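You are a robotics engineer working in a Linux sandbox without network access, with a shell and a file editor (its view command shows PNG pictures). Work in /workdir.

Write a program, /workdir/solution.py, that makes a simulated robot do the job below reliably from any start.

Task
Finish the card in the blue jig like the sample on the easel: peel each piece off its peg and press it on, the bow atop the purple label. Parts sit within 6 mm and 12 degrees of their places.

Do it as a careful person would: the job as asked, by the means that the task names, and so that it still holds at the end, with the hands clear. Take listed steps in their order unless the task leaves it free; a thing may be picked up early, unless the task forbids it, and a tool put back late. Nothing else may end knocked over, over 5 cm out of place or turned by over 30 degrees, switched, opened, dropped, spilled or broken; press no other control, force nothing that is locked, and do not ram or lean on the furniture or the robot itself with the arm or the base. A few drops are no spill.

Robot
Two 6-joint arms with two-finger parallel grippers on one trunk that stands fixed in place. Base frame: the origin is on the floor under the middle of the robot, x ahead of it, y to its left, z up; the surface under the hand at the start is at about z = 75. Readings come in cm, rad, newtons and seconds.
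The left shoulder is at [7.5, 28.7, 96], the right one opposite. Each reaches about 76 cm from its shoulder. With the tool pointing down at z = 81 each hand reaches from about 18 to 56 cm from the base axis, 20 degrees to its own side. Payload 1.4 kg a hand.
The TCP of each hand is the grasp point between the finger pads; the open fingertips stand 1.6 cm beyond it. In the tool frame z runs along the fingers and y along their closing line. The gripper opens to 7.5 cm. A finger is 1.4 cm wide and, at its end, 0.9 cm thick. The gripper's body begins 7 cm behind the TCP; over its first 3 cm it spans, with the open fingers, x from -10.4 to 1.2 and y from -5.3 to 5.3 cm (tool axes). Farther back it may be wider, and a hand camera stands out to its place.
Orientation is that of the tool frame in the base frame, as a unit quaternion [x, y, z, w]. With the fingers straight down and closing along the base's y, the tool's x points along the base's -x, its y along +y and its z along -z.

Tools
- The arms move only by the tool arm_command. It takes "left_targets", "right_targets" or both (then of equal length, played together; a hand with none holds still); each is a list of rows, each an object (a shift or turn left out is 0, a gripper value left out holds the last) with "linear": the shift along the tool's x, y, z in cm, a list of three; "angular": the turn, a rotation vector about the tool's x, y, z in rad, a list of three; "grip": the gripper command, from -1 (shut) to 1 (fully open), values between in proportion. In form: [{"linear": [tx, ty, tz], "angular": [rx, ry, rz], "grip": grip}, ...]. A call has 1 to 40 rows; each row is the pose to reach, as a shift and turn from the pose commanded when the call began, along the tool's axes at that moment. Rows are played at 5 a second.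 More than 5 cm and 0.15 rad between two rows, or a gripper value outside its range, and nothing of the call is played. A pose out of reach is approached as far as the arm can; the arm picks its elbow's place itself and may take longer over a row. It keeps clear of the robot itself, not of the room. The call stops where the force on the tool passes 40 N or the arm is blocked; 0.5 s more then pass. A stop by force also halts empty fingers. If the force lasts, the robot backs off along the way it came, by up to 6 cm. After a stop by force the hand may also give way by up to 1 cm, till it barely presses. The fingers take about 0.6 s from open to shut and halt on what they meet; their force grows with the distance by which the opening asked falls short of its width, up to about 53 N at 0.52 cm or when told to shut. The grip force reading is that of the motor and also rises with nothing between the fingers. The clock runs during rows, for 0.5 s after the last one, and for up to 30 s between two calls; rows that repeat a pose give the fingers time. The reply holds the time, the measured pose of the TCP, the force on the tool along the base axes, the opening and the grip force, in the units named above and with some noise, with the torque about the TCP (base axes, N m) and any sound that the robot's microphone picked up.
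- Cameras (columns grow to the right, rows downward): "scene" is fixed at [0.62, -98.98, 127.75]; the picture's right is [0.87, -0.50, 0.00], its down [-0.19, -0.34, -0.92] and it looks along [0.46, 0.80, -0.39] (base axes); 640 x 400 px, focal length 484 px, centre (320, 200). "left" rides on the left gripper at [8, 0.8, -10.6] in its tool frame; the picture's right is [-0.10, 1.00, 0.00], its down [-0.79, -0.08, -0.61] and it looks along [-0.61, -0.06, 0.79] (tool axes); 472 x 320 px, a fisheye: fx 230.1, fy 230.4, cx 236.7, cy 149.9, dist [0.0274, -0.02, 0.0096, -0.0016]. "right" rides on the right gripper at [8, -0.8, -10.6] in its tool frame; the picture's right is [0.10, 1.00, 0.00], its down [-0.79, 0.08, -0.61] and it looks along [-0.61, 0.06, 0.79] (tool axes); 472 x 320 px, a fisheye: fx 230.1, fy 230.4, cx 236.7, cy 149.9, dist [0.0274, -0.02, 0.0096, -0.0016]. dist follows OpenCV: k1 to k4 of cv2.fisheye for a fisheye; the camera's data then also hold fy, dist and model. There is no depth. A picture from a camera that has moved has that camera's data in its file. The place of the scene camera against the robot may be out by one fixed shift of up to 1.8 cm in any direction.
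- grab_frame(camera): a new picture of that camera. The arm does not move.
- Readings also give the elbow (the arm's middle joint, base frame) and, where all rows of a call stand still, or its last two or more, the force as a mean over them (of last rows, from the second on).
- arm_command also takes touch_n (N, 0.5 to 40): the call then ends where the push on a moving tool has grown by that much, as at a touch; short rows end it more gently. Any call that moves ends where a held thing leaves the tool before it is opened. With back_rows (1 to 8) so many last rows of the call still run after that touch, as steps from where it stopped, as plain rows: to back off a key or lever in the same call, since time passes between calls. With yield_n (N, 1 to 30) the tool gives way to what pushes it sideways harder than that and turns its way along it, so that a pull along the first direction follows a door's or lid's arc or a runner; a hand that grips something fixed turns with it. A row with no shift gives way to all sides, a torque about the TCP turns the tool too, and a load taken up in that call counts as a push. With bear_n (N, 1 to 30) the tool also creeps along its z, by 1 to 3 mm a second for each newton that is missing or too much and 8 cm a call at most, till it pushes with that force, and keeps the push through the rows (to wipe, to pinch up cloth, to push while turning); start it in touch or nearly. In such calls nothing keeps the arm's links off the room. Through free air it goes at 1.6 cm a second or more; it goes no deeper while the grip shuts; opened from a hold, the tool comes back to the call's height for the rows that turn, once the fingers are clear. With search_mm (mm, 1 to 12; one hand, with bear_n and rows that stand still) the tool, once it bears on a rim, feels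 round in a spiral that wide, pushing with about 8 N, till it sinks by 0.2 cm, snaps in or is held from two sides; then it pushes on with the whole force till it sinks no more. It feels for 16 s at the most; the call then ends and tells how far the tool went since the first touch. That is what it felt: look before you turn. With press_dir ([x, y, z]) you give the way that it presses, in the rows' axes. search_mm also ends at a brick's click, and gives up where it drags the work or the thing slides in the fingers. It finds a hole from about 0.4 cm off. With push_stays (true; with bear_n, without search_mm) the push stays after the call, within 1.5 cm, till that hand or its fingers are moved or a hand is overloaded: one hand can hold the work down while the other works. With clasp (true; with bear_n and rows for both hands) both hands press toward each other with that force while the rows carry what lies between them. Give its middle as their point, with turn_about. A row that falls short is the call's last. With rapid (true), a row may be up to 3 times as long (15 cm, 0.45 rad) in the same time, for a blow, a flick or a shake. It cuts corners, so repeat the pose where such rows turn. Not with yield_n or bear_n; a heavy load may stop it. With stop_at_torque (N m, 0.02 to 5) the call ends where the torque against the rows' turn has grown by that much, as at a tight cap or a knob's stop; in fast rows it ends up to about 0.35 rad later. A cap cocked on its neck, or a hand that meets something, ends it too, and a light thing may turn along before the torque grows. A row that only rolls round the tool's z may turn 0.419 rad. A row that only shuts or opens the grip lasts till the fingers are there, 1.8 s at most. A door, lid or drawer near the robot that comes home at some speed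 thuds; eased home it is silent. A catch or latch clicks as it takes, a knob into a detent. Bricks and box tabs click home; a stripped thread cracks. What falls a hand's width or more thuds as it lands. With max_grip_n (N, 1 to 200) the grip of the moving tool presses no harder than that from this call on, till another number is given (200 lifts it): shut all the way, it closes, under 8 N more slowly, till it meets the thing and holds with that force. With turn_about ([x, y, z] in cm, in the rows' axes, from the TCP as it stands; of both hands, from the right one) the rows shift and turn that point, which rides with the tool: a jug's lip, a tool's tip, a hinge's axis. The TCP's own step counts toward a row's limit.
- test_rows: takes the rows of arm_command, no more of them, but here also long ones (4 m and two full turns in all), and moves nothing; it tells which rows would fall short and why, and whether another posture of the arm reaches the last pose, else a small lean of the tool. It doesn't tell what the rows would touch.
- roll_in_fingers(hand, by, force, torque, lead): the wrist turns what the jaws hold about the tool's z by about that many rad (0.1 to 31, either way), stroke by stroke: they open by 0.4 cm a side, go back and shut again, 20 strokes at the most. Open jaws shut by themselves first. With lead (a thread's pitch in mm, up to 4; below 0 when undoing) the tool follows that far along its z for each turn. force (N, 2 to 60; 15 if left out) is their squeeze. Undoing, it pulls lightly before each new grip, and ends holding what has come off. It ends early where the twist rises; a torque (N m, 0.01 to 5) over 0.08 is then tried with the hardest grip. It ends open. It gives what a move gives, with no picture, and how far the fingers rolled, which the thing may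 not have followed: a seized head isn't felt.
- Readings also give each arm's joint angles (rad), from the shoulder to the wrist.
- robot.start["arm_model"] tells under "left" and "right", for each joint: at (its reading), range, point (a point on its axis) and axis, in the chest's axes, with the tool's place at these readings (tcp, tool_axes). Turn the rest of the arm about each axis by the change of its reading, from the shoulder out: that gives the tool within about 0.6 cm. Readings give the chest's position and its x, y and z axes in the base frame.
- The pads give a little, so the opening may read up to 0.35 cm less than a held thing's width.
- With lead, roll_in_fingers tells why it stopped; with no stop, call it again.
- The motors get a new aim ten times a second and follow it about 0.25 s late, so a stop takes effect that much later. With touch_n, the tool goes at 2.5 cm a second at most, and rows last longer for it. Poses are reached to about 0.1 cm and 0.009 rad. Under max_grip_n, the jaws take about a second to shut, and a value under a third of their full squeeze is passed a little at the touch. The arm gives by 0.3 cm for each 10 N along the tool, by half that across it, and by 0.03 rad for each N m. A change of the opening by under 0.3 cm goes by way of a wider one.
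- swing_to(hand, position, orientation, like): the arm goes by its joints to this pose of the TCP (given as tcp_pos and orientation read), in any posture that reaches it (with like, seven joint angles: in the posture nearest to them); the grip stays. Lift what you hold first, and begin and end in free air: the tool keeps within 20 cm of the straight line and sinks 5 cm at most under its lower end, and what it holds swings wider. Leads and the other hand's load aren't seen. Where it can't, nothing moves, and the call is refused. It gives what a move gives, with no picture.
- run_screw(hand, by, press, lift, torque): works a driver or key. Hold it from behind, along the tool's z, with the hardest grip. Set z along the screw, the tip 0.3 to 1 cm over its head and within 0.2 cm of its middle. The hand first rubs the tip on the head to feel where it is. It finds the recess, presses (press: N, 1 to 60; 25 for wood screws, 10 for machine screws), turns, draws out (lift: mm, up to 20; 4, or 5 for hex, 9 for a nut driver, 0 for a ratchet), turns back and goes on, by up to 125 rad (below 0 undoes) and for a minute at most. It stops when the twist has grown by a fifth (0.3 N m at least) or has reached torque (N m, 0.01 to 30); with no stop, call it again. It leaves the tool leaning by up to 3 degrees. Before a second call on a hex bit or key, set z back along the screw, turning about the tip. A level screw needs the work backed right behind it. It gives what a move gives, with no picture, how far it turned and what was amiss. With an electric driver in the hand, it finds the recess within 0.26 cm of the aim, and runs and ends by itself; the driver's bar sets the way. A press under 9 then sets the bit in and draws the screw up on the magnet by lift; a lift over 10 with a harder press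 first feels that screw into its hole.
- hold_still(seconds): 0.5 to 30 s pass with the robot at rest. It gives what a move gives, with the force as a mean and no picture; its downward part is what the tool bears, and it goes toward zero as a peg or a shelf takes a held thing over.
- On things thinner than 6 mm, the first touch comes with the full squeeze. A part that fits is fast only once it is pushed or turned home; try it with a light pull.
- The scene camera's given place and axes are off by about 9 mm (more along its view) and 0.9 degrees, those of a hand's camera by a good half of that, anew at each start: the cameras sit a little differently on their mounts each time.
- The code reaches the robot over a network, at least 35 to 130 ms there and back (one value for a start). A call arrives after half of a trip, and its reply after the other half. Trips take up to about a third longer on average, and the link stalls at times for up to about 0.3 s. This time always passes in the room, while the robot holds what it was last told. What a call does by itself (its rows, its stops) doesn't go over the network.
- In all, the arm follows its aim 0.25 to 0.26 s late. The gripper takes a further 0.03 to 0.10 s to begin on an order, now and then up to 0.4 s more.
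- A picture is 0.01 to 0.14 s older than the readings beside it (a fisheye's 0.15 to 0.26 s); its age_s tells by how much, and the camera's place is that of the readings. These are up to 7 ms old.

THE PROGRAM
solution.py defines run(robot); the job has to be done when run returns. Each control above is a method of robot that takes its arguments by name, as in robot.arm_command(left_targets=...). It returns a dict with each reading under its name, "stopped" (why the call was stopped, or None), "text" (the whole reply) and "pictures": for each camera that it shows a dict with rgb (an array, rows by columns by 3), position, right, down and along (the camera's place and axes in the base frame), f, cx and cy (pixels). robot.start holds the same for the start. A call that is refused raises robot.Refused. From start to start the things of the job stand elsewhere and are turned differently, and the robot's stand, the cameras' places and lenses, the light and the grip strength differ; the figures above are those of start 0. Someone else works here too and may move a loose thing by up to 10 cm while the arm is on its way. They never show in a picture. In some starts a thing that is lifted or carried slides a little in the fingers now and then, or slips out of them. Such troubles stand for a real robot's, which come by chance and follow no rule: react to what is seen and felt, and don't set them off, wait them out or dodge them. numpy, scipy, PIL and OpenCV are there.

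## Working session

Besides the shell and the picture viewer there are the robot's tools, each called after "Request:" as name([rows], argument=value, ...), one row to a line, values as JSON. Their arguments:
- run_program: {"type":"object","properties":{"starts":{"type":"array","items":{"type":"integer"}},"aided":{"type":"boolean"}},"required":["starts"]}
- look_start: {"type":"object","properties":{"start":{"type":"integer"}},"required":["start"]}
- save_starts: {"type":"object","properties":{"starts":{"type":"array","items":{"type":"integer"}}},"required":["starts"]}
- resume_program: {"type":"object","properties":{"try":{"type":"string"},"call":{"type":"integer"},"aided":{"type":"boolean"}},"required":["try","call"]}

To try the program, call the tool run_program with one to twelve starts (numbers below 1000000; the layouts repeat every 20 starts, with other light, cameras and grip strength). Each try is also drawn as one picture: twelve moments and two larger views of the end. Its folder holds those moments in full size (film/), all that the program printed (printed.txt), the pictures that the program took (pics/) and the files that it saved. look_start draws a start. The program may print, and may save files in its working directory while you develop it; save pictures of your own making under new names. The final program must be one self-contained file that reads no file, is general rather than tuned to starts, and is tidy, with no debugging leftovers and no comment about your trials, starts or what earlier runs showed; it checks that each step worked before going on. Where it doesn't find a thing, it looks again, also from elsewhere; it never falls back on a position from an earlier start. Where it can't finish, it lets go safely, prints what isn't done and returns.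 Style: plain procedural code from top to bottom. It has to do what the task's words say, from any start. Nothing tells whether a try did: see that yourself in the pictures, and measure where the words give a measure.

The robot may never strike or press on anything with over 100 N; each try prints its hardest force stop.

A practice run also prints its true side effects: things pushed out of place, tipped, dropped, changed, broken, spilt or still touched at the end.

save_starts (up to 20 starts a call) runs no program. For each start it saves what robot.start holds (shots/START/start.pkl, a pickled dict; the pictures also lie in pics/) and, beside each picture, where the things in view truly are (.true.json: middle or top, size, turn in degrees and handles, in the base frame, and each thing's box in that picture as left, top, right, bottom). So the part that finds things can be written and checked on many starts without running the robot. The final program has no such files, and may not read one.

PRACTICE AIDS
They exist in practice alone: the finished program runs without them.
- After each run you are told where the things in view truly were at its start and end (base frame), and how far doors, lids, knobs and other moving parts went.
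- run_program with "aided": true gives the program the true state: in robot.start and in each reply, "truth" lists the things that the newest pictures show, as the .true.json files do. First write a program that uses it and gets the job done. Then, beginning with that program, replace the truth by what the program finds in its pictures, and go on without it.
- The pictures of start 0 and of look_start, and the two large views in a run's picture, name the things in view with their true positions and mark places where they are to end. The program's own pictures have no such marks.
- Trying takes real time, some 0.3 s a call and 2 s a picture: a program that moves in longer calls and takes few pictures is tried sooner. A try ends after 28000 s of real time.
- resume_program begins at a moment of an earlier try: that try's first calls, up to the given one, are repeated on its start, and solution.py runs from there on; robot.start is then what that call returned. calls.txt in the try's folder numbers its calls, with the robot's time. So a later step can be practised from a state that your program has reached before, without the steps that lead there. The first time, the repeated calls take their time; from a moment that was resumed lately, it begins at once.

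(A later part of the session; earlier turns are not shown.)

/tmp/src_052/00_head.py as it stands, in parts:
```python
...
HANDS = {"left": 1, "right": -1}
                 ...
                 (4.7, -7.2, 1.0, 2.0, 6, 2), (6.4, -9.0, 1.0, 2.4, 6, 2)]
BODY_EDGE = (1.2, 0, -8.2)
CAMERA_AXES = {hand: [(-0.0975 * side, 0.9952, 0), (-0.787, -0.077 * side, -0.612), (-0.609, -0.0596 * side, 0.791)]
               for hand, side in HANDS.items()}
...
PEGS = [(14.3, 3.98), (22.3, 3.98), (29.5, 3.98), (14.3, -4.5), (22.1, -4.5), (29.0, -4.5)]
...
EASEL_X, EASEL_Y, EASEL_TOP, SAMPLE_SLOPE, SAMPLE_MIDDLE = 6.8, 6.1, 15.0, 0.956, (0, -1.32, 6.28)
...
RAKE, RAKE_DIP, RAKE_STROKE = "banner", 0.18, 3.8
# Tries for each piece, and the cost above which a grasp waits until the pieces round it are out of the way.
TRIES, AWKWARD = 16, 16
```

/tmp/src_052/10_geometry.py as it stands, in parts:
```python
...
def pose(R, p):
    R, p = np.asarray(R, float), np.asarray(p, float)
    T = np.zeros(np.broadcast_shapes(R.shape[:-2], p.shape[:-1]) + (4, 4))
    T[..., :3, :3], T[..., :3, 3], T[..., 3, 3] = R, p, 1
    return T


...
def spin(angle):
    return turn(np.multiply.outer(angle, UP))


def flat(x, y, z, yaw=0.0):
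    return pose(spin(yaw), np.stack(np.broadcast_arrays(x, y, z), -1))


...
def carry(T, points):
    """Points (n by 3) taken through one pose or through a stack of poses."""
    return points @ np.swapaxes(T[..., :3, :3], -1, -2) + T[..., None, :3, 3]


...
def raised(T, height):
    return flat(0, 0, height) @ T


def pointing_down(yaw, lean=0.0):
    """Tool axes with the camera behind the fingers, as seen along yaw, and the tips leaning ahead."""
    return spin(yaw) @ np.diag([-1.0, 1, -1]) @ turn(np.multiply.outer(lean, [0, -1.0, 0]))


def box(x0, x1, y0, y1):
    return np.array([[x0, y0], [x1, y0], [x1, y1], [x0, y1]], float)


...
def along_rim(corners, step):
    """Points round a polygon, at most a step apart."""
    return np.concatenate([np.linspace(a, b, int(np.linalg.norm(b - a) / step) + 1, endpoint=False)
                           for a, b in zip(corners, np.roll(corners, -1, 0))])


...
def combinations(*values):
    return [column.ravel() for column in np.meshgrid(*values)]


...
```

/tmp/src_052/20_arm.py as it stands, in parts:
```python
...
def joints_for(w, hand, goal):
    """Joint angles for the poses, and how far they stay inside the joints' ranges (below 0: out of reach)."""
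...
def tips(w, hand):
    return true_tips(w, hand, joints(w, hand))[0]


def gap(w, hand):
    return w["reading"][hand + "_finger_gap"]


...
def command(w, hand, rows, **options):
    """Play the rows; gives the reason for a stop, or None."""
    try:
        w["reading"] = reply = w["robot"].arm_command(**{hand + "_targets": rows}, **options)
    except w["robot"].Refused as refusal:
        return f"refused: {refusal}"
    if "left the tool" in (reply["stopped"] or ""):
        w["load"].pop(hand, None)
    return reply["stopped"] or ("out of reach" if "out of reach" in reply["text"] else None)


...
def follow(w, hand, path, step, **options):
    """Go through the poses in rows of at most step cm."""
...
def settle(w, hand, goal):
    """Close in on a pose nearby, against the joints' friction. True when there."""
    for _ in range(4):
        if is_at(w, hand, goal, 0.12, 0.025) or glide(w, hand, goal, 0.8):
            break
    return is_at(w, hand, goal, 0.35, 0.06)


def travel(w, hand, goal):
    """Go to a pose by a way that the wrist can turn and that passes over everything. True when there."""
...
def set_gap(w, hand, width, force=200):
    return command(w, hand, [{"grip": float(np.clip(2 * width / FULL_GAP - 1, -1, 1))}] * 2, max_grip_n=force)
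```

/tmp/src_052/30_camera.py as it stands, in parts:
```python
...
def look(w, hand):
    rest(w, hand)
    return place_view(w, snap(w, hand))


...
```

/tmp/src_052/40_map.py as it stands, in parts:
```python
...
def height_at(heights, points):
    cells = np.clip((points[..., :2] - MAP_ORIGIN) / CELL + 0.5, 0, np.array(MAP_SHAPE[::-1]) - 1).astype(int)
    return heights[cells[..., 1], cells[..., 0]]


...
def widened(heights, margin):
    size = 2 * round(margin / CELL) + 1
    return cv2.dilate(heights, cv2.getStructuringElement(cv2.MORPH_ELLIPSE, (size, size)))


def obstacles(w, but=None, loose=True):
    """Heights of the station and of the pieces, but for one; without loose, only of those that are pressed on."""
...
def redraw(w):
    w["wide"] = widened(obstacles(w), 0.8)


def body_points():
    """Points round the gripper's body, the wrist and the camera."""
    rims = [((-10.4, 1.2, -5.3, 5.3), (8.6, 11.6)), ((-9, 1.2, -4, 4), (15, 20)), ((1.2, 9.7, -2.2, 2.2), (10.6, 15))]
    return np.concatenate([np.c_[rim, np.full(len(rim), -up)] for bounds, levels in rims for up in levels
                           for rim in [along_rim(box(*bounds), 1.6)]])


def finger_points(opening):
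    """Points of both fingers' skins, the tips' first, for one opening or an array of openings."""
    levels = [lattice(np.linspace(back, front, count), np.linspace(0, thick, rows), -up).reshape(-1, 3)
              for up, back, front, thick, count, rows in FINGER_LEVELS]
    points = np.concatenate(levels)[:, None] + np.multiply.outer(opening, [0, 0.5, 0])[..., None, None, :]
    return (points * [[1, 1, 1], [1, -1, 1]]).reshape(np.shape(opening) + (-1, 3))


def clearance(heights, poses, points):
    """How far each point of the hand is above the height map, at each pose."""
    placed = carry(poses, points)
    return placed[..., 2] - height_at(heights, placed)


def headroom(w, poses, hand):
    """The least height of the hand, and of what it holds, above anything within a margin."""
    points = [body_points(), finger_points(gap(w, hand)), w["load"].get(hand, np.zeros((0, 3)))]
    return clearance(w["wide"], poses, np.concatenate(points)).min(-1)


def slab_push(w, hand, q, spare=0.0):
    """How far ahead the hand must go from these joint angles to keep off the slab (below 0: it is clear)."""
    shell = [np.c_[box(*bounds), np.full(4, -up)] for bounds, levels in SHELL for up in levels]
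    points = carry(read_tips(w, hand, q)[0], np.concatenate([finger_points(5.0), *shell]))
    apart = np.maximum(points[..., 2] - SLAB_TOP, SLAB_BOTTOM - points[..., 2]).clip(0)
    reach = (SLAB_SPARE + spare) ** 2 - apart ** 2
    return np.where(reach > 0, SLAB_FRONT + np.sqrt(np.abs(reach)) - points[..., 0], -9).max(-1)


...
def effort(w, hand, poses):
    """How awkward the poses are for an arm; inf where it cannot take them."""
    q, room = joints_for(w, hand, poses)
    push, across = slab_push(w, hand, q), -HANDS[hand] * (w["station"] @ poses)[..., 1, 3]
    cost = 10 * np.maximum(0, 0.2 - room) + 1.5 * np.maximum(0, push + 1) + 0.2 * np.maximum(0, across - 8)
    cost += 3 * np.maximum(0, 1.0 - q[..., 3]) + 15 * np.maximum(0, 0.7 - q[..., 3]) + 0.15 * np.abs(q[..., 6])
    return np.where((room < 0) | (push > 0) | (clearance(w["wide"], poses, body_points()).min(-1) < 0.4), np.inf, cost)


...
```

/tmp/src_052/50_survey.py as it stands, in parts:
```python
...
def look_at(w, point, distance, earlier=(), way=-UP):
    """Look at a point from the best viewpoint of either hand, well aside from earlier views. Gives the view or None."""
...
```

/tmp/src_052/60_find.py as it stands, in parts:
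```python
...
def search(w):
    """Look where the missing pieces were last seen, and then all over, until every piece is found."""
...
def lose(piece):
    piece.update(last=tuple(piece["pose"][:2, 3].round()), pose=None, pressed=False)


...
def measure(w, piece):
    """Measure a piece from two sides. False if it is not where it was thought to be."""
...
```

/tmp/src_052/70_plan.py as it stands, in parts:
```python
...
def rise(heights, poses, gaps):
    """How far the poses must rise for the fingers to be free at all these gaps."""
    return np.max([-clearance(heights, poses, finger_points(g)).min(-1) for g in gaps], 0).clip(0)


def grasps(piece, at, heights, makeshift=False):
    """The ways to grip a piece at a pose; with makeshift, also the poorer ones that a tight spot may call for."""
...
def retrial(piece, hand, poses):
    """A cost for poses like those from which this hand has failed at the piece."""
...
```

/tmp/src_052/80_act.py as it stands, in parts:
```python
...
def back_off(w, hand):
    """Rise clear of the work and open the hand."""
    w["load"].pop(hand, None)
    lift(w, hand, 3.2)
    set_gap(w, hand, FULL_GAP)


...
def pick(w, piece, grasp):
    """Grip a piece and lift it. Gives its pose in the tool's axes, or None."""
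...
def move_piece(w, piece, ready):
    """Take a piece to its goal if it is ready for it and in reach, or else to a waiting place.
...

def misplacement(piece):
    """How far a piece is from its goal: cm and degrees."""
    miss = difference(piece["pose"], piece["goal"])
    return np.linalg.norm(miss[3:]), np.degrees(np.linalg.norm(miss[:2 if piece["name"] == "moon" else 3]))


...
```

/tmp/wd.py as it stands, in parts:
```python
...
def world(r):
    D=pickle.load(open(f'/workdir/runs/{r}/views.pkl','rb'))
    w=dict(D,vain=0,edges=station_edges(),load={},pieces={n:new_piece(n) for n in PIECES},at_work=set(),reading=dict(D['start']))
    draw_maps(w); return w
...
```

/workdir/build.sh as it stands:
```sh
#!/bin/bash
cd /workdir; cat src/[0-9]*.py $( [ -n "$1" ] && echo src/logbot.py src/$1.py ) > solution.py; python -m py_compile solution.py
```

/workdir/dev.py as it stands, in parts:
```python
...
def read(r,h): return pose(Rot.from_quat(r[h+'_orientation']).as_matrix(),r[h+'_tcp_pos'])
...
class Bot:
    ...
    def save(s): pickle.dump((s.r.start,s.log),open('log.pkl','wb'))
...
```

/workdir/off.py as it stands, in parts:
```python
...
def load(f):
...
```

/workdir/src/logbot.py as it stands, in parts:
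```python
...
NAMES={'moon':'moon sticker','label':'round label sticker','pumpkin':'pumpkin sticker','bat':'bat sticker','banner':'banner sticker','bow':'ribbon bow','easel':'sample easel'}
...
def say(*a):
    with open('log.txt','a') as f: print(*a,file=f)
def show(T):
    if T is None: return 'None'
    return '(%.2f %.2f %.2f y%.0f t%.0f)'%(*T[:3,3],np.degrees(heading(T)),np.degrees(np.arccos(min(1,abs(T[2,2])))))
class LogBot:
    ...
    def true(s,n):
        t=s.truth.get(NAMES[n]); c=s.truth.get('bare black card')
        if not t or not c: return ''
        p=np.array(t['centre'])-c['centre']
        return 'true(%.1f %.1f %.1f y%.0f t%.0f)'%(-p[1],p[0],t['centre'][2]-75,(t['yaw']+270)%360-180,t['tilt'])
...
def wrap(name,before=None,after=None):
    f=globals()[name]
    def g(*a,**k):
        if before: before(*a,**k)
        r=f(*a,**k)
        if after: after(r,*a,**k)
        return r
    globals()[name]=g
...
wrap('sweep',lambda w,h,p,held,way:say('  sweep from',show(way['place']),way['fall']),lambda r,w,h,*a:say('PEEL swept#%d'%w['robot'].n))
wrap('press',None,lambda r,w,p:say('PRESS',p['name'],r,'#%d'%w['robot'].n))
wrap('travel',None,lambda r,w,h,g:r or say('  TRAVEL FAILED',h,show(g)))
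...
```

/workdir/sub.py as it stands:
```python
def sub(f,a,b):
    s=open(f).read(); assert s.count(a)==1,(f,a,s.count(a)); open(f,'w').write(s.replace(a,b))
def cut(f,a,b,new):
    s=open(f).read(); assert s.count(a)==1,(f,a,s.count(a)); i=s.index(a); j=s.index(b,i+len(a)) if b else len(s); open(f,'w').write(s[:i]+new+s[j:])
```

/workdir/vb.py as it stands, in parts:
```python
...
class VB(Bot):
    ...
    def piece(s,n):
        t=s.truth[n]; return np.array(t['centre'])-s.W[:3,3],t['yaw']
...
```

```bash
cd /workdir; grep -o "\['.*" runs/0[345]*/log.txt | sed 's/[0-9.]* N/x N/g; s/row [0-9]*/row n/' | cut -c1-140 | sed 's/log.txt//' | sort | uniq -c | grep -v "held thing left\|out of reach" | head -60; python - <<'E'
import pickle,numpy as np
np.set_printoptions(precision=2,suppress=True,linewidth=200)
d=pickle.load(open('/workdir/runs/054_start106/views.pkl','rb'))
m=d['start']['arm_model']['right']
for k,v in m.items(): print(k,np.array(v))
print(d['start']['chest position'],d['station'],d['easel'])
for v in d['views']:
    if v['n'] in (47,50,53): print(v['n'],v['q'])
E
```

```text
      1 runs/030_start18/:['bat', 'banner', 'pumpkin', 'moon', 'label', 'bow']
      1 runs/030_start18/:['stops so far: 1, the hardest at x N', 'stopped in row n (right hand): the force on the tool passed its limit at x
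      1 runs/030_start18/:['stops so far: 1, the hardest at x N']
      1 runs/030_start18/:['stops so far: 2, the hardest at x N', 'stopped in row n (right hand): the force on the tool passed its limit at x
      1 runs/030_start18/:['stops so far: 3, the hardest at x N', 'stopped in row n (right hand): the force on the tool passed its limit at x
      3 runs/030_start18/:['stops so far: 3, the hardest at x N']
      1 runs/030_start18/:['stops so far: 4, the hardest at x N', 'stopped in row n (right hand): the force on the tool passed its limit at x
     16 runs/030_start18/:['stops so far: 4, the hardest at x N']
      1 runs/030_start18/:['stops so far: 5, the hardest at x N', 'stopped in row n (right hand): the force on the tool passed its limit at x
     59 runs/030_start18/:['stops so far: 5, the hardest at x N']
      1 runs/030_start3/:['bat', 'banner', 'pumpkin', 'moon', 'label', 'bow']
      1 runs/031_start3/:['bat', 'banner', 'pumpkin', 'moon', 'label', 'bow']
      1 runs/032_start17/:['bat', 'banner', 'pumpkin', 'moon', 'label', 'bow']
      1 runs/032_start19/:['bat', 'banner', 'pumpkin', 'moon', 'label', 'bow']
      1 runs/033_start17/:['banner']
      1 runs/033_start17/:['bat', 'banner', 'pumpkin', 'moon', 'label', 'bow']
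      1 runs/033_start19/:['bat', 'banner', 'pumpkin', 'moon', 'label', 'bow']
      1 runs/034_start1/:['bat', 'banner', 'pumpkin', 'moon', 'label', 'bow']
      1 runs/034_start4/:['bat', 'banner', 'pumpkin', 'moon', 'label', 'bow']
      1 runs/034_start5/:['bat', 'banner', 'pumpkin', 'moon', 'label', 'bow']
      1 runs/034_start5/:['stops so far: 1, the hardest at x N', 'stopped in row n (right hand): the force on the tool passed its limit at x 
      1 runs/034_start5/:['stops so far: 10, the hardest at x N', 'stopped in row n (right hand): the force on the tool passed its limit at x
      1 runs/034_start5/:['stops so far: 11, the hardest at x N', 'stopped in row n (right hand): the force on the tool passed its limit at x
      1 runs/034_start5/:['stops so far: 12, the hardest at x N', 'stopped in row n (right hand): the force on the tool passed its limit at x
      1 runs/034_start5/:['stops so far: 13, the hardest at x N', 'stopped in row n (right hand): the force on the tool passed its limit at x
    184 runs/034_start5/:['stops so far: 13, the hardest at x N']
      1 runs/034_start5/:['stops so far: 2, the hardest at x N', 'stopped in row n (right hand): the force on the tool passed its limit at x 
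      1 runs/034_start5/:['stops so far: 3, the hardest at x N', 'stopped in row n (right hand): the force on the tool passed its limit at x 
     18 runs/034_start5/:['stops so far: 3, the hardest at x N']
      1 runs/034_start5/:['stops so far: 4, the hardest at x N', 'stopped in row n (right hand): the force on the tool passed its limit at x 
      1 runs/034_start5/:['stops so far: 5, the hardest at x N', 'stopped in row n (right hand): the force on the tool passed its limit at x 
      1 runs/034_start5/:['stops so far: 6, the hardest at x N', 'stopped in row n (right hand): the force on the tool passed its limit at x 
     18 runs/034_start5/:['stops so far: 6, the hardest at x N']
      1 runs/034_start5/:['stops so far: 7, the hardest at x N', 'stopped in row n (right hand): the force on the tool passed its limit at x 
      1 runs/034_start5/:['stops so far: 8, the hardest at x N', 'stopped in row n (right hand): the force on the tool passed its limit at x 
      1 runs/034_start5/:['stops so far: 9, the hardest at x N', 'stopped in row n (right hand): the force on the tool passed its limit at x 
      1 runs/034_start6/:['bat', 'banner', 'pumpkin', 'moon', 'label', 'bow']
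      1 runs/034_start6/:['the right forearm leant on something, up to x N']
      1 runs/035_start10/:['bat', 'banner', 'pumpkin', 'moon', 'label', 'bow']
      1 runs/035_start11/:['banner']
      1 runs/035_start11/:['bat', 'banner', 'pumpkin', 'moon', 'label', 'bow']
    301 runs/035_start11/:['head pan, tilt: [0.023, 0.932]']
      1 runs/035_start13/:['bat', 'banner', 'pumpkin', 'moon', 'label', 'bow']
      3 runs/035_start13/:['label']
      1 runs/035_start14/:['bat', 'banner', 'pumpkin', 'moon', 'label', 'bow']
      1 runs/035_start7/:['bat', 'banner', 'pumpkin', 'moon', 'label', 'bow']
      1 runs/035_start7/:['bow']
      1 runs/035_start8/:['bat', 'banner', 'pumpkin', 'moon', 'label', 'bow']
      1 runs/036_start17/:['banner']
      1 runs/036_start17/:['bat', 'banner', 'pumpkin', 'moon', 'label', 'bow']
      1 runs/036_start17/:['bow']
      1 runs/037_start11/:['bat', 'banner', 'pumpkin', 'moon', 'label', 'bow']
      1 runs/037_start11/:['label']
      3 runs/037_start11/:['stopped in row n (left hand): the force on the tool passed its limit at x N (the readings are from after the stop
      1 runs/037_start15/:['bat', 'banner', 'pumpkin', 'moon', 'label', 'bow']
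      1 runs/037_start16/:['bat', 'banner', 'pumpkin', 'moon', 'label', 'bow']
      1 runs/037_start18/:['bat', 'banner', 'pumpkin', 'moon', 'label', 'bow']
      3 runs/037_start18/:['label']
      1 runs/037_start2/:['bat', 'banner', 'pumpkin', 'moon', 'label', 'bow']
      1 runs/037_start9/:['bat', 'banner', 'pumpkin', 'moon', 'label', 'bow']
at [0.25 0.19 0.   1.67 1.28 1.57 0.25]
range [[-2.58  3.02]
 [-1.54  2.06]
 [ 0.    0.  ]
 [ 0.03  3.05]
 [-1.54  1.54]
 [ 0.03  3.11]
 [-2.06  2.06]]
point [[  6.   -30.    -4.09]
 [  7.94 -29.5    0.  ]
 [  7.94 -29.5    0.  ]
 [ 12.8  -28.26  25.92]
 [ 37.2  -22.    24.73]
 [ 41.04 -21.02  17.34]
 [ 37.22 -21.98  13.8 ]]
axis [[ 0.    0.    1.  ]
 [-0.25  0.97  0.  ]
 [ 0.    0.    0.  ]
 [-0.25  0.97  0.  ]
 [-0.25  0.97  0.  ]
 [-0.97 -0.25 -0.  ]
 [ 0.    0.   -1.  ]]
slides [False False False False False False False]
tcp [ 32.83 -21.94   0.7 ]
tool_axes [[-1. -0. -0.]
 [-0.  1.  0.]
 [ 0.  0. -1.]]
[-0.0, -0.01, 95.87] [[-0.01  1.    0.   31.69]
 [-1.   -0.01  0.    6.06]
 [ 0.    0.    1.   74.46]
 [ 0.    0.    0.    1.  ]] [[  1.     0.04   0.   -19.  ]
 [ -0.04   1.     0.    -3.25]
 [  0.     0.     1.     0.  ]
 [  0.     0.     0.     1.  ]]
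47 [1.01 0.6  0.   1.84 0.74 1.58 0.57]
50 [ 1.02  1.13  0.    0.88  1.33  1.63 -0.36]
53 [ 1.05  1.09  0.    0.98  1.24  1.64 -0.47]
```

```bash
cd /workdir; grep -c "leant\|bumped\|struck\|hit " runs/0[345]*/log.txt | grep -v ":0"; grep -h -o "\['[^]]*" runs/0[45]*/log.txt runs/03[5-9]*/log.txt | sed 's/[0-9.]* N/x N/g; s/row [0-9]*/row n/' | cut -c1-100 | grep -v "^\['ba\|^\['bow\|^\['label\|^\['pump\|^\['moon" | sort | uniq -c | sort -rn | head -12; grep "leant" runs/0[345]*/log.txt | grep -v 054_ | cut -c1-200 | head -20
```

```text
runs/034_start6/log.txt:1
runs/054_start106/log.txt:8
    302 ['head pan, tilt: [0.023, 0.932
     34 ['right hand out of reach, approached as far as the arm can: row n (row 2: joint 6 at its end (1 is 
     10 ['stopped in row n (left hand): the held thing left the tool; the commanded pose is now the measured
      8 ['the right forearm leant on something, up to x N'
      7 ['stopped in row n (right hand): the held thing left the tool; the commanded pose is now the measure
      4 ['stopped in row n (left hand): the force on the tool passed its limit at x N (the readings are from
      2 ['right hand out of reach, approached as far as the arm can: row n (row 5: joint 6 at its end (1 is 
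      2 ['heard: thud'
runs/034_start6/log.txt:    #57 r n4 [-0.09  0.04  0.54] -> (1.94 -1.81 1.14 y-1 t7) F [-2 -4  4] gap 2.79 8.5  ['the right forearm leant on something, up to 4 N']
```

```bash
cd /workdir; python - <<'E'
from PIL import Image
import glob
print(sorted(glob.glob('runs/054_start106/film/*')))
ims=[Image.open(f).convert('RGB') for f in ['start0/pics/000_scene.png','runs/052_start99/pics/000_scene.png']]
W=Image.new('RGB',(1280,400))
for i,m in enumerate(ims): W.paste(m,(640*i,0))
W.save('/tmp/v.png')
E
```

```text
['runs/054_start106/film/00_0s.png', 'runs/054_start106/film/01_44s.png', 'runs/054_start106/film/02_89s.png', 'runs/054_start106/film/03_117s.png', 'runs/054_start106/film/04_151s.png', 'runs/054_start106/film/05_189s.png', 'runs/054_start106/film/06_276s.png', 'runs/054_start106/film/07_346s.png', 'runs/054_start106/film/08_436s.png', 'runs/054_start106/film/09_542s.png', 'runs/054_start106/film/10_745s.png', 'runs/054_start106/film/11_828s.png']
```

View /tmp/v.png

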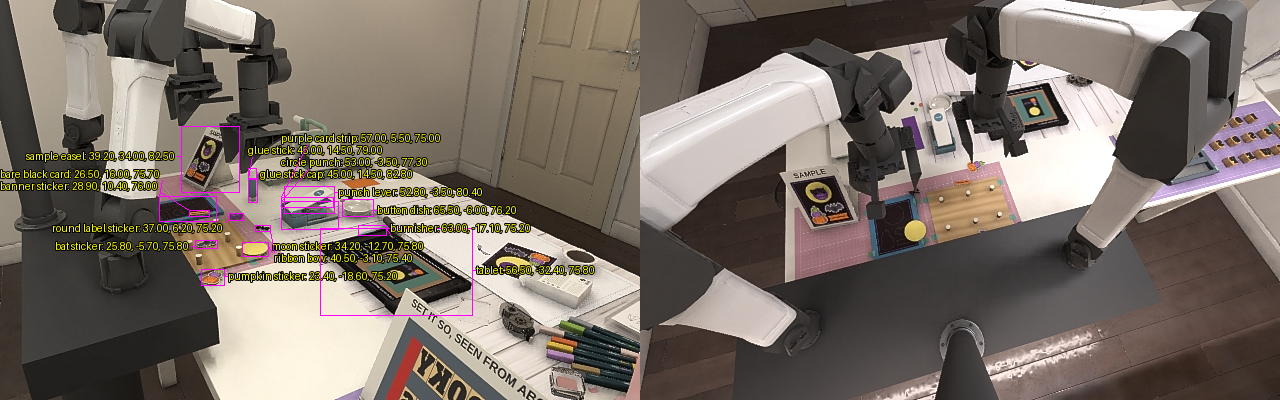

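```bash
cd /workdir; cat > /tmp/p.py <<'E'
import pickle,numpy as np,sys
exec(''.join(open(f).read() for f in sorted(__import__('glob').glob('src/[0-9]*.py'))))
np.set_printoptions(precision=2,suppress=True,linewidth=200)
d=pickle.load(open('/workdir/runs/054_start106/views.pkl','rb'))
for v in d['views']:
    if v['n'] in (50,53):
        for ex,ey,yaw in [(-19,-2.9,-3),(-19.5,-4.2,-6)]:
            E=flat(ex,ey,0,np.radians(yaw))
            s=np.linspace(6,10.6,4)
            pts=np.c_[np.full(4,6.4),SAMPLE_MIDDLE[1]+s*np.cos(SAMPLE_SLOPE),SAMPLE_MIDDLE[2]+s*np.sin(SAMPLE_SLOPE)]
            X=carry(inv(v['tips'])@E,pts)-[-4.4,0,0]
            print(v['n'],ex,(X@spin(-v['q'][6])).round(1).tolist())
print(pts)
E
python /tmp/p.py; python - <<'E'
from PIL import Image
im=Image.open('/workdir/start0/pics/000_scene.png').convert('RGB').crop((120,0,340,200)).resize((880,800),Image.LANCZOS)
import numpy as np
a=(np.array(im)/255.)**0.55*255
Image.fromarray(a.astype('uint8')).save('/tmp/v.png')
E
cat start0/pics/000_scene.json | head -c 700
```

```text
50 -19 [[-6.4, 4.8, -11.2], [-6.6, 3.9, -12.4], [-6.7, 3.0, -13.7], [-6.9, 2.1, -14.9]]
50 -19.5 [[-6.0, 6.4, -11.3], [-6.1, 5.5, -12.5], [-6.2, 4.6, -13.7], [-6.3, 3.7, -14.9]]
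53 -19 [[-6.6, 3.3, -11.6], [-6.8, 2.4, -12.8], [-7.0, 1.4, -14.0], [-7.1, 0.5, -15.2]]
53 -19.5 [[-6.2, 4.9, -11.7], [-6.3, 4.0, -12.9], [-6.5, 3.0, -14.1], [-6.6, 2.1, -15.3]]
[[ 6.4   2.14 11.18]
 [ 6.4   3.03 12.43]
 [ 6.4   3.91 13.69]
 [ 6.4   4.79 14.94]]
{"position": [0.62, -98.98, 127.75], "right": [0.8681, -0.4965, 0.0], "down": [-0.1946, -0.3403, -0.92], "along": [0.4567, 0.7986, -0.392], "f": 483.6, "cx": 320.0, "cy": 200.0, "age_s": 0.097}
```

View /tmp/v.png

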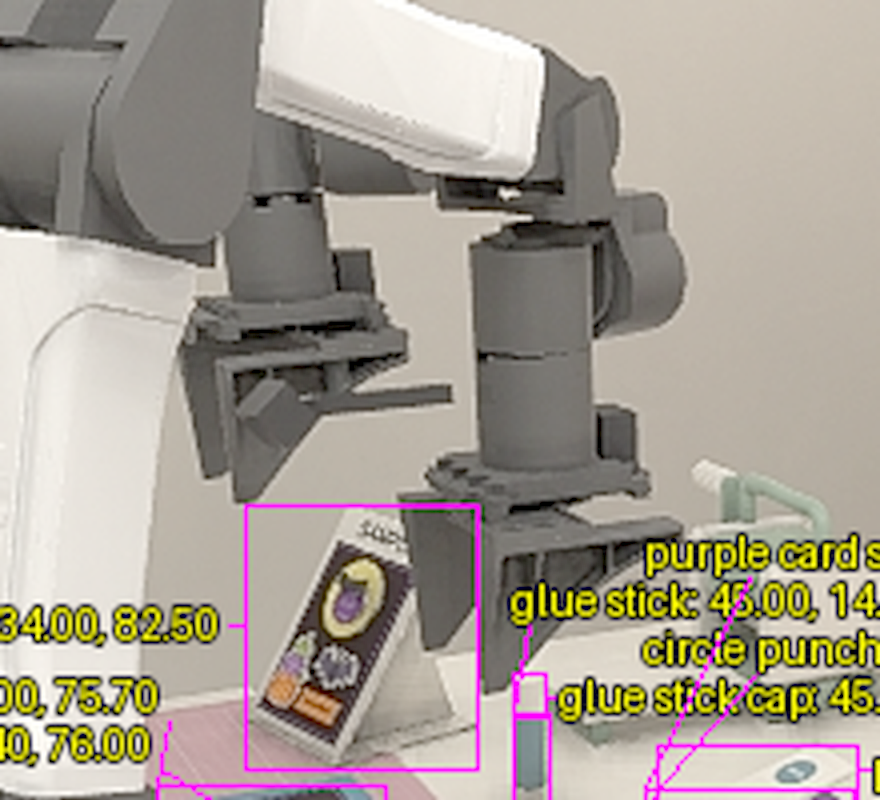

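```bash
cd /workdir; cat > /tmp/p.py <<'E'
from sub import *
cut('src/40_map.py','def body_points():','def finger_points(opening):','''def body_points(hand, q):
    """Points round the gripper's body, its camera and the wrist's motor, which does not roll with the hand."""
    body, motor = (np.concatenate([np.c_[rim, np.full(len(rim), -up)] for bounds, levels in parts for up in levels
                                   for rim in [along_rim(box(*bounds), 1.6)]]) for parts in (BODY, WRIST_MOTOR))
    motor = motor @ spin(-HANDS[hand] * q[..., 6]) + ROLL_AXIS
    return np.concatenate([np.broadcast_to(body, q.shape[:-1] + body.shape), motor], -2)


''')
cut('src/40_map.py','def headroom(w, poses, hand):','def slab_push(','''def headroom(w, poses, hand):
    """The least height of the hand, and of what it holds, above anything within a margin."""
    body = body_points(hand, joints_for(w, hand, poses)[0])
    parts = [body, finger_points(gap(w, hand)), *filter(len, [w["load"].get(hand, [])])]
    return np.min([clearance(w["wide"], poses, points).min(-1) for points in parts], 0)


''')
sub('src/40_map.py','''    return np.where((room < 0) | (push > 0) | (clearance(w["wide"], poses, body_points()).min(-1) < 0.4), np.inf, cost)''',
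'''    cramped = clearance(w["wide"], poses, body_points(hand, q)).min(-1) < 0.4
    return np.where((room < 0) | (push > 0) | cramped, np.inf, cost)''')
sub('src/00_head.py','''BODY_EDGE = (1.2, 0, -8.2)
''','''# Boxes round the other parts: bounds, and heights above the tips. The wrist's motor counts from the axis of its roll.
BODY = [((-10.4, 1.2, -5.3, 5.3), (8.6, 11.6)), ((-9, 1.2, -4, 4), (15, 20)), ((1.2, 9.7, -2.2, 2.2), (10.6, 15))]
WRIST_MOTOR, ROLL_AXIS = [((-8.6, -3, -3.4, 3.4), (14.8, 21))], (-4.4, 0, 0)
BODY_EDGE = (1.2, 0, -8.2)
''')
sub('src/20_arm.py','''    return reply["stopped"] or ("out of reach" if "out of reach" in reply["text"] else None)''',
'''    return reply["stopped"] or next((trouble for trouble in ("out of reach", "leant on") if trouble in reply["text"]), None)''')
E
cat sub.py; PYTHONPATH=. python /tmp/p.py; cat > /tmp/p.py <<'E'
import pickle,numpy as np,sys
exec(''.join(open(f).read() for f in sorted(__import__('glob').glob('src/[0-9]*.py'))))
np.set_printoptions(precision=2,suppress=True,linewidth=200)
d=pickle.load(open('/workdir/runs/054_start106/views.pkl','rb'))
for h in HANDS:
    m=d['start']['arm_model'][h]; R=np.array(m['tool_axes']).T
    print(h,m['at'],(np.array(m['point'])[5:]-m['tcp'])@R, np.array([-3.95,0,0])@spin(-HANDS[h]*m['at'][6])+ROLL_AXIS)
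E
python /tmp/p.py; cat /tmp/wd.py /tmp/v.py; python /tmp/v.py 052_start99:140,143,146,217,232,162
```

```text
def sub(f,a,b):
    s=open(f).read(); assert s.count(a)==1,(f,a,s.count(a)); open(f,'w').write(s.replace(a,b))
def cut(f,a,b,new):
    s=open(f).read(); assert s.count(a)==1,(f,a,s.count(a)); i=s.index(a); j=s.index(b,i+len(a)) if b else len(s); open(f,'w').write(s[:i]+new+s[j:])
left [0.83462, 0.42987, 0.0, 1.35193, 1.35804, 1.56696, 0.83165] [[ -7.06  -2.92 -16.63]
 [ -4.4    0.   -13.1 ]] [-7.06 -2.92  0.  ]
right [0.25098, 0.19111, 0.0, 1.66679, 1.28177, 1.56713, 0.24853] [[ -8.23   0.97 -16.63]
 [ -4.4    0.   -13.1 ]] [-8.23  0.97  0.  ]
exec(open('/workdir/lay.py').read())
def world(r):
    D=pickle.load(open(f'/workdir/runs/{r}/views.pkl','rb'))
    w=dict(D,vain=0,edges=station_edges(),load={},pieces={n:new_piece(n) for n in PIECES},at_work=set(),reading=dict(D['start']))
    draw_maps(w); return w
def show(T): return '(%.2f %.2f %.2f y%.0f t%.0f)'%(*T[:3,3],np.degrees(heading(T)),np.degrees(np.arccos(min(1,abs(T[2,2])))))
def view(w,n):
    v=min(w['views'],key=lambda v:abs(v['n']-int(n))); v['image']=v['rgb'].astype(np.float32); v['free']=v['free'].astype(np.float32); return v
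import pickle,sys,cv2,numpy as np
out=[]
for a in sys.argv[1:]:
    r,ns=a.split(':'); D=pickle.load(open(f'/workdir/runs/{r}/views.pkl','rb'))
    for n in ns.split(','):
        v=min(D['views'],key=lambda v:abs(v['n']-int(n))); im=v['rgb'][...,::-1].copy(); cv2.putText(im,str(v['n']),(5,20),0,0.6,(0,0,255),2); out.append(im)
while len(out)%3: out.append(0*out[0])
cv2.imwrite('/tmp/v.png',np.vstack([np.hstack(out[i:i+3]) for i in range(0,len(out),3)]))
```

View /tmp/v.png

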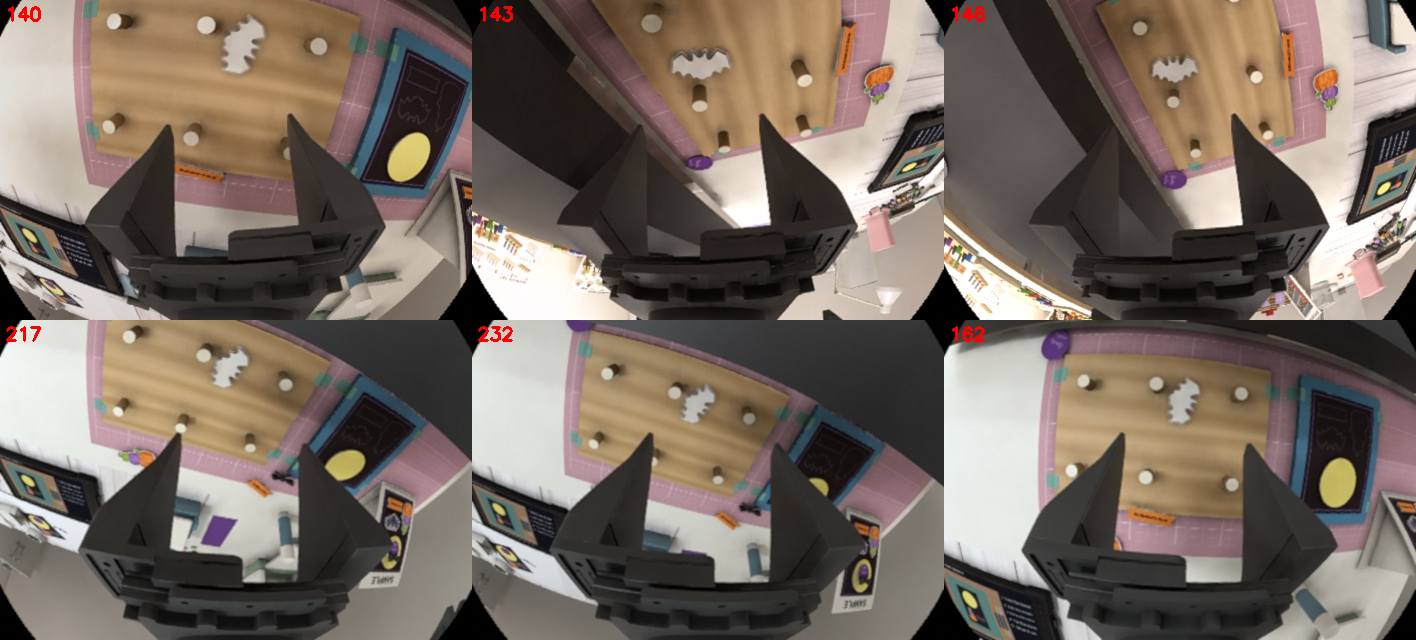

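```bash
cd /workdir; cat > /tmp/p.py <<'E'
from sub import *
sub('src/00_head.py','''# Tries for each piece,''','''# The stroke that turns a piece over on a peg: way past the peg, height, and share of the hand's lean; and those leans.
PEG_STROKE = np.array([(-4.2, 3.2, 1), (-0.6, 3.2, 1), (0.4, 3.2, 1), (4.0, 3.2, 1), (4.2, 1.6, 0.65)])
PEG_LEANS = np.radians([-45, -35, 35, 45, 52])
# Tries for each piece,''')
s=open('src/70_plan.py').read()
s+='''

def choose_turning(w, piece):
    """The hand, the grasp and the stroke over a peg that turn a piece over best, or None."""
    heights, found = widened(obstacles(w, piece), 0.15), []
    ways = grasps(piece, piece["pose"], heights)
    peg, yaw, lean = combinations(np.arange(len(PEGS)), np.radians(np.arange(0, 360, 15)), PEG_LEANS)
    side, (way, height, share) = np.sign(lean)[:, None], PEG_STROKE.T
    frames = flat(*np.array(PEGS)[peg].T, 0, yaw)[:, None] @ flat(-side * way, 0, height)
    strokes = frames @ pose(pointing_down(0, np.outer(lean, share)), np.zeros(3))
    around = height_at(heights, carry(frames[:, [0, -1]], np.concatenate([piece["grid"][6:-6:4, 6:-6:4] * 0.8])
                                      .reshape(-1, 3)))
    free = (around[:, 0].max(-1) < 0.9) & (np.ptp(around[:, 1], axis=-1) < 0.05) & (rise(heights, strokes, [3.0]).max(1) < 0.1)
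    held = inv(ways["pose"]) @ piece["pose"]
    ends = side[..., None] * carry(held, piece["outline"])[..., 0] / np.hypot(held[:, 1, 2], held[:, 2, 2])[:, None]
    reach, steep = ends.max(-1), np.abs(lean[:, None] + np.arcsin(held[:, 0, 2]))
    for hand in HANDS if len(held) else []:
        cost = ways["cost"] + effort(w, hand, ways["pose"]) + retrial(piece, hand, ways["pose"])
        cost = cost + effort(w, hand, strokes).max(1)[:, None] + 25 * (1.3 - steep).clip(0) + 10 * (1.7 - reach).clip(0)
        cost[~free[:, None] | (reach > 3.2)] = np.inf
        j, i = np.unravel_index(cost.argmin(), cost.shape)
        aside = carry(held[i], piece["outline"])[ends[j, i] > reach[j, i] - 0.3, 1].mean()
        stroke = strokes[j] @ flat(0, -aside, 0)
        stroke[:2, 2, 3] += max(0, reach[j, i] - 2.1)
        found.append({key: values[i] for key, values in ways.items()} | {"hand": hand, "cost": cost[j, i], "stroke": stroke})
    return min((grasp for grasp in found if grasp["cost"] < np.inf), key=lambda grasp: grasp["cost"], default=None)
'''
open('src/70_plan.py','w').write(s)
sub('src/80_act.py','''def misplacement(piece):''','''def turn_over(w, piece):
    """Draw the hanging end of a piece across a peg, so that it swings over between the pads, and lay it down beyond."""
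    grasp = choose_turning(w, piece)
    if grasp is None:
        move_piece(w, piece, False)
    elif pick(w, piece, grasp) is not None:
        hand, stroke = grasp["hand"], grasp["stroke"]
        lose(piece)
        redraw(w)
        if travel(w, hand, raised(stroke[0], 1.5)):
            look(w, hand)
            if settle(w, hand, stroke[0]):
                follow(w, hand, stroke[1:], 0.25)
        set_gap(w, hand, gap(w, hand) + 0.8)
        piece.update(last=tuple(tips(w, hand)[:2, 3].round()), failed=[])
        back_off(w, hand)


def misplacement(piece):''')
sub('src/logbot.py',"wrap('press'","""wrap('choose_turning',None,lambda g,w,p:say('GRASP',p['name'],'ready turn',g and '%s cost %.1f final 0 fall 0 w %.1f/%.1f lean %d %s'%(g['hand'],g['cost'],g['width'],g['opening'],np.degrees(np.arcsin(-g['pose'][2,0])),show(g['pose'])),g and [show(T) for T in g['stroke']],g and np.degrees(np.arcsin(-g['stroke'][0,2,0]))))
wrap('turn_over',None,lambda r,w,p:say('PEEL turned',p['name'],w['robot'].true(p['name']),'#%d'%w['robot'].n))
wrap('press'""")
E
PYTHONPATH=. python /tmp/p.py
cat > src/deep.py <<'E'

def finish_card(w):
    search(w)
    for name in ("bow","label","bat","banner","pumpkin","moon"):
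        p=w['pieces'][name]
        if p['pose'] is None or not measure(w,p): continue
        turn_over(w,p)
        if p['pose'] is None:
            views=[]
            for _ in range(2): views+=filter(None,[look_at(w,np.array([*p['last'],1.0]),17.5,views)])
            say('PEEL result',name,w['robot'].true(name),'#%d'%w['robot'].n)
            t=w['robot'].truth[NAMES[name]]; c=w['robot'].truth['bare black card']; d=np.array(t['centre'])-c['centre']
            p['pose']=flat(-d[1],d[0],t['centre'][2]-75+0.2,np.radians(t['yaw']+90)); p['pressed']=True; redraw(w)
E
cat > /tmp/p.py <<'E'
exec(open('/tmp/wd.py').read())
import time
w=world('054_start106')
for n,T in dict(bat=flat(19.6,-3.4,1.0,1.3),moon=flat(12.4,13.6,0.4),label=flat(31,11.9,0.4),bow=flat(21.9,-0.6,0.88,0.4),banner=flat(11.9,4.2,1.0,-1.4),pumpkin=flat(35,-3.6,0.4,1.3)).items():
    p=w['pieces'][n]; p['pose']=T; redraw(w); t=time.time(); g=choose_turning(w,p)
    print(n,g and (g['hand'],round(g['cost'],1),g['width'].round(1),np.degrees(np.arcsin(-g['pose'][2,0])).round(),[show(T) for T in g['stroke'][[0,2,4]]],np.degrees(np.arcsin(-g['stroke'][0,2,0])).round()),time.time()-t); p['pose']=None
E
head -5 lay.py; python /tmp/p.py
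```

```text
exec(open('/workdir/off.py').read())
import json
MODEL=pickle.load(open('/workdir/runs/020_start0/easel.pkl','rb'))['start']['arm_model']
def layout(s):
    st=pickle.load(open(f'/workdir/shots/{s}/start.pkl','rb'))
bat ('right', np.float64(12.5), np.float64(4.6), np.float64(-20.0), ['(10.36 2.47 3.20 y15 t52)', '(14.80 3.66 3.20 y15 t52)', '(18.47 4.64 1.60 y15 t34)'], np.float64(52.0)) 3.4600584506988525
moon ('right', np.float64(5.1), np.float64(5.9), np.float64(-20.0), ['(10.24 2.89 3.67 y15 t52)', '(14.69 4.08 3.20 y15 t52)', '(18.36 5.07 1.60 y15 t34)'], np.float64(52.0)) 4.018536567687988
label ('right', np.float64(7.7), np.float64(3.6), np.float64(-20.0), ['(10.24 2.89 3.20 y15 t52)', '(14.69 4.08 3.20 y15 t52)', '(18.36 5.07 1.60 y15 t34)'], np.float64(52.0)) 2.4245429039001465
bow ('right', np.float64(9.2), np.float64(1.0), np.float64(-20.0), ['(10.27 2.79 3.20 y15 t52)', '(14.71 3.98 3.20 y15 t52)', '(18.39 4.96 1.60 y15 t34)'], np.float64(52.0)) 2.0208630561828613
banner ('right', np.float64(14.2), np.float64(5.2), np.float64(-20.0), ['(9.67 5.01 3.20 y15 t52)', '(14.12 6.20 3.20 y15 t52)', '(17.79 7.19 1.60 y15 t34)'], np.float64(52.0)) 1.9253792762756348
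pumpkin ('right', np.float64(12.5), np.float64(3.8), np.float64(-10.0), ['(10.24 2.89 3.20 y15 t52)', '(14.69 4.08 3.20 y15 t52)', '(18.36 5.07 1.60 y15 t34)'], np.float64(52.0)) 1.8506338596343994
```

```bash
cd /workdir; ./build.sh deep
```

```text
(no output)
```

Request:
run_program(starts=[2,4], aided=true)

```text
start 2: the program ran to its end; ended at 568 s after 248 calls; force stops 0; side effects: none; picture: runs/055_start2/film.png
truly, at the start (base frame, cm): moon sticker middle [44.8, 19.1, 76.0], turned -88.0 degrees; round label sticker middle [27.9, -3.0, 75.7], turned -57.0 degrees; pumpkin sticker middle [37.4, -1.1, 75.8], turned 16.0 degrees; bat sticker middle [30.5, 16.1, 75.7], turned -144.0 degrees; banner sticker middle [28.0, -9.6, 75.2], turned -170.0 degrees; ribbon bow middle [29.7, 10.5, 76.0], turned 22.0 degrees; bare black card middle [36.5, 26.0, 75.7], turned -90.0 degrees; glue stick cap middle [55.0, 24.5, 82.8], turned 90.0 degrees; sample easel middle [42.4, 41.5, 82.5], turned -91.0 degrees; glue stick middle [55.0, 24.5, 79.0], turned 90.0 degrees; punch lever middle [62.8, 6.5, 80.4], turned to -0.0 degrees (shut 0.0, open 17.0); circle punch middle [63.0, 6.5, 77.3], turned 90.0 degrees; purple card strip middle [67.0, 15.5, 75.0], turned 93.0 degrees
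truly, at the end (base frame, cm): 
truly, parts that move: punch lever turns from 0 (shut) to 17 (open) degrees: -0 at the start, -0 to -0 on the way, -0 at the end; press crank turns from 0 (shut) to 1440 (open) degrees: 0 at the start, 0 to 0 on the way, 0 at the end; steel roller turns from -10 (shut) to 1100 (open) degrees: 0 at the start, 0 to 0 on the way, 0 at the end; tablet power key slides from 0 (shut) to 2 (open) mm: -0 at the start, -0 to -0 on the way, -0 at the end
Not done: bat, moon

start 4: the program ran to its end; ended at 585 s after 251 calls; force stops 0; side effects: none; picture: runs/055_start4/film.png
truly, at the start (base frame, cm): moon sticker middle [37.4, 6.5, 75.9], turned 126.0 degrees; round label sticker middle [23.3, -19.9, 75.2], turned -171.0 degrees; pumpkin sticker middle [40.9, -13.3, 75.6], turned 159.0 degrees; bat sticker middle [38.8, -0.7, 75.8], turned 179.0 degrees; banner sticker middle [22.5, 1.1, 75.5], turned -102.0 degrees; ribbon bow middle [25.7, -10.4, 76.0], turned 62.0 degrees; bare black card middle [31.5, 16.0, 75.7], turned -90.0 degrees; glue stick cap middle [50.0, 14.5, 82.8], turned 90.0 degrees; punch lever middle [57.8, -3.5, 80.4], turned to -0.0 degrees (shut 0.0, open 17.0); circle punch middle [58.0, -3.5, 77.3], turned 90.0 degrees; glue stick middle [50.0, 14.5, 79.0], turned 90.0 degrees; sample easel middle [32.4, 36.1, 82.5], turned -97.0 degrees; purple card strip middle [62.0, 5.5, 75.0], turned 93.0 degrees; tablet middle [61.5, -32.4, 75.8], turned 90.0 degrees; burnisher middle [68.0, -17.0, 75.2], turned 90.0 degrees; button dish middle [70.5, -6.0, 76.2], turned 90.0 degrees
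truly, at the end (base frame, cm): moon sticker middle [43.6, 7.0, 75.2], turned -173.0 degrees; round label sticker middle [30.2, -8.2, 75.8], turned -87.0 degrees; pumpkin sticker middle [42.5, -3.8, 75.2], turned 150.0 degrees; bat sticker middle [23.7, -13.0, 75.8], turned 122.0 degrees; banner sticker middle [35.5, -0.8, 75.8], turned 180.0 degrees; ribbon bow middle [28.0, -0.4, 76.0], turned 110.0 degrees; sample easel middle [32.4, 36.1, 82.5], turned -97.0 degrees; bare black card middle [31.5, 16.0, 75.7], turned -90.0 degrees; glue stick cap middle [50.0, 14.5, 82.8], turned 90.0 degrees; glue stick middle [50.0, 14.5, 79.0], turned 90.0 degrees; tablet middle [61.5, -32.4, 75.8], turned 90.0 degrees; tablet power key middle [58.0, -18.7, 75.8], slid to -0.0 (shut 0.0, open 0.2); bare acrylic block middle [64.9, -52.1, 75.9], turned 130.0 degrees
truly, parts that move: punch lever turns from 0 (shut) to 17 (open) degrees: -0 at the start, -0 to -0 on the way, -0 at the end; press crank turns from 0 (shut) to 1440 (open) degrees: 0 at the start, 0 to 0 on the way, 0 at the end; tablet power key slides from 0 (shut) to 2 (open) mm: -0 at the start, -0 to -0 on the way, -0 at the end
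Not done: banner, pumpkin, moon
```

```bash
cd /workdir; for r in runs/055_*; do echo $r; grep -E "^(GRASP|PEEL|PICK|PUT|MEASURE.*False|MOVED|  TRAVEL)|leant|stopped|heard" $r/log.txt | sed "s/\['(.*)', '(.*)', '(\(.*\))', '(.*)', '(.*)'\]/[\1]/" | cut -c1-190; done
```

```text
runs/055_start2
GRASP bow ready turn left cost 9.7 final 0 fall 0 w 1.0/2.3 lean -19 (15.02 -6.60 0.97 y117 t20) [14.30 3.57 3.20 y-75 t52] 52.00000000000001
PICK bow ok #49
PEEL turned bow true(14.8 0.7 1.0 y-86 t0) #59
PEEL result bow true(14.8 0.7 1.0 y-86 t0) #65
GRASP label ready turn right cost 6.4 final 0 fall 0 w 3.6/4.9 lean -9 (29.08 -8.74 0.61 y-72 t11) [22.28 3.57 3.20 y-105 t52] 52.00000000000001
PICK label ok #90
PEEL turned label true(21.0 -0.4 0.8 y-27 t180) #99
PEEL result label true(21.0 -0.4 0.8 y-27 t180) #105
GRASP bat ready turn right cost 20.9 final 0 fall 0 w 4.8/5.5 lean 0 (9.92 -6.02 0.55 y-144 t8) [14.69 4.08 3.20 y15 t52] 52.00000000000001
PICK bat FAILED #125
PEEL turned bat true(9.6 -6.0 0.6 y-57 t13) #125
GRASP banner ready turn right cost 7.0 final 0 fall 0 w 1.8/3.1 lean -19 (35.59 -8.93 0.28 y-87 t20) [14.76 3.79 3.20 y15 t52] 52.00000000000001
PICK banner ok #150
PEEL turned banner true(17.6 4.7 2.9 y-163 t120) #160
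PEEL result banner true(17.6 4.7 2.9 y-163 t120) #166
GRASP pumpkin ready turn right cost 8.9 final 0 fall 0 w 5.8/7.1 lean -9 (27.21 -2.14 0.76 y-67 t10) [27.80 3.58 3.20 y-90 t52] 52.00000000000001
PICK pumpkin ok #188
PEEL turned pumpkin true(27.2 -2.1 0.8 y106 t0) #198
PEEL result pumpkin true(27.2 -2.1 0.8 y106 t0) #204
GRASP moon ready turn None None None
GRASP moon ready False left cost 5.9 final 0 fall 0.07 w 5.9/7.2 lean 0 (6.84 8.27 0.77 y165 t1)
PEEL True
PICK moon ok #236
PUT moon ok (22.12 12.22 0.44 y-30 t1) #245
PEEL turned moon true(6.9 8.3 1.0 y2 t0) #247
runs/055_start4
GRASP bow ready turn right cost 10.1 final 0 fall 0 w 1.0/1.7 lean -9 (26.39 -6.23 0.86 y-37 t10) [14.66 -4.30 3.20 y15 t52] 52.00000000000001
PICK bow ok #49
PEEL turned bow true(16.4 -3.5 1.0 y-160 t0) #58
PEEL result bow true(16.4 -3.5 1.0 y-160 t0) #64
GRASP label ready turn left cost 13.3 final 0 fall 0 w 3.6/4.9 lean -10 (36.01 -8.39 0.16 y-52 t10) [28.62 -4.36 3.20 y150 t52] 52.00000000000001
PICK label ok #90
PEEL turned label true(24.2 -1.3 0.8 y3 t180) #101
PEEL result label true(24.2 -1.3 0.8 y3 t180) #107
GRASP bat ready turn right cost 11.1 final 0 fall 0 w 2.8/4.1 lean 29 (16.74 7.67 0.99 y-91 t30) [29.48 -4.10 3.20 y-90 t35] -35.0
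PICK bat ok #131
    #137 r n39 [-7.03 -0.03 -4.09] -> (29.54 -3.48 3.56 y-90 t36) F [-6 -3  2] gap 1.67 0.2 stopped in row 26 (right hand): the held ['stopped in row 26 (right hand): the held thing left the
PEEL turned bat true(29.0 -7.8 0.8 y-148 t180) #140
PEEL result bat true(29.0 -7.8 0.8 y-148 t180) #146
GRASP banner ready turn None None None
GRASP banner ready False left cost 8.5 final 0 fall 0.04 w 5.1/6.4 lean 0 (14.84 -8.92 0.46 y-109 t4)
PICK banner ok #170
PUT banner ok (17.01 4.08 0.99 y-90 t0) #181
PEEL turned banner true(16.8 4.0 0.8 y-90 t0) #183
GRASP pumpkin ready turn None None None
GRASP pumpkin ready False right cost 9.1 final 0 fall 0.00 w 3.8/4.5 lean 0 (28.00 9.81 0.49 y-20 t8)
PICK pumpkin ok #205
PUT pumpkin ok (19.84 10.91 0.54 y-120 t0) #215
PEEL turned pumpkin true(19.8 11.0 0.2 y-120 t0) #217
GRASP moon ready turn None None None
GRASP moon ready False left cost 5.4 final 0 fall 0.15 w 5.9/7.2 lean 0 (9.48 5.87 0.61 y-165 t1)
PICK moon ok #238
PUT moon ok (8.96 12.03 0.46 y60 t0) #248
PEEL turned moon true(9.0 12.1 0.2 y-83 t0) #250
```

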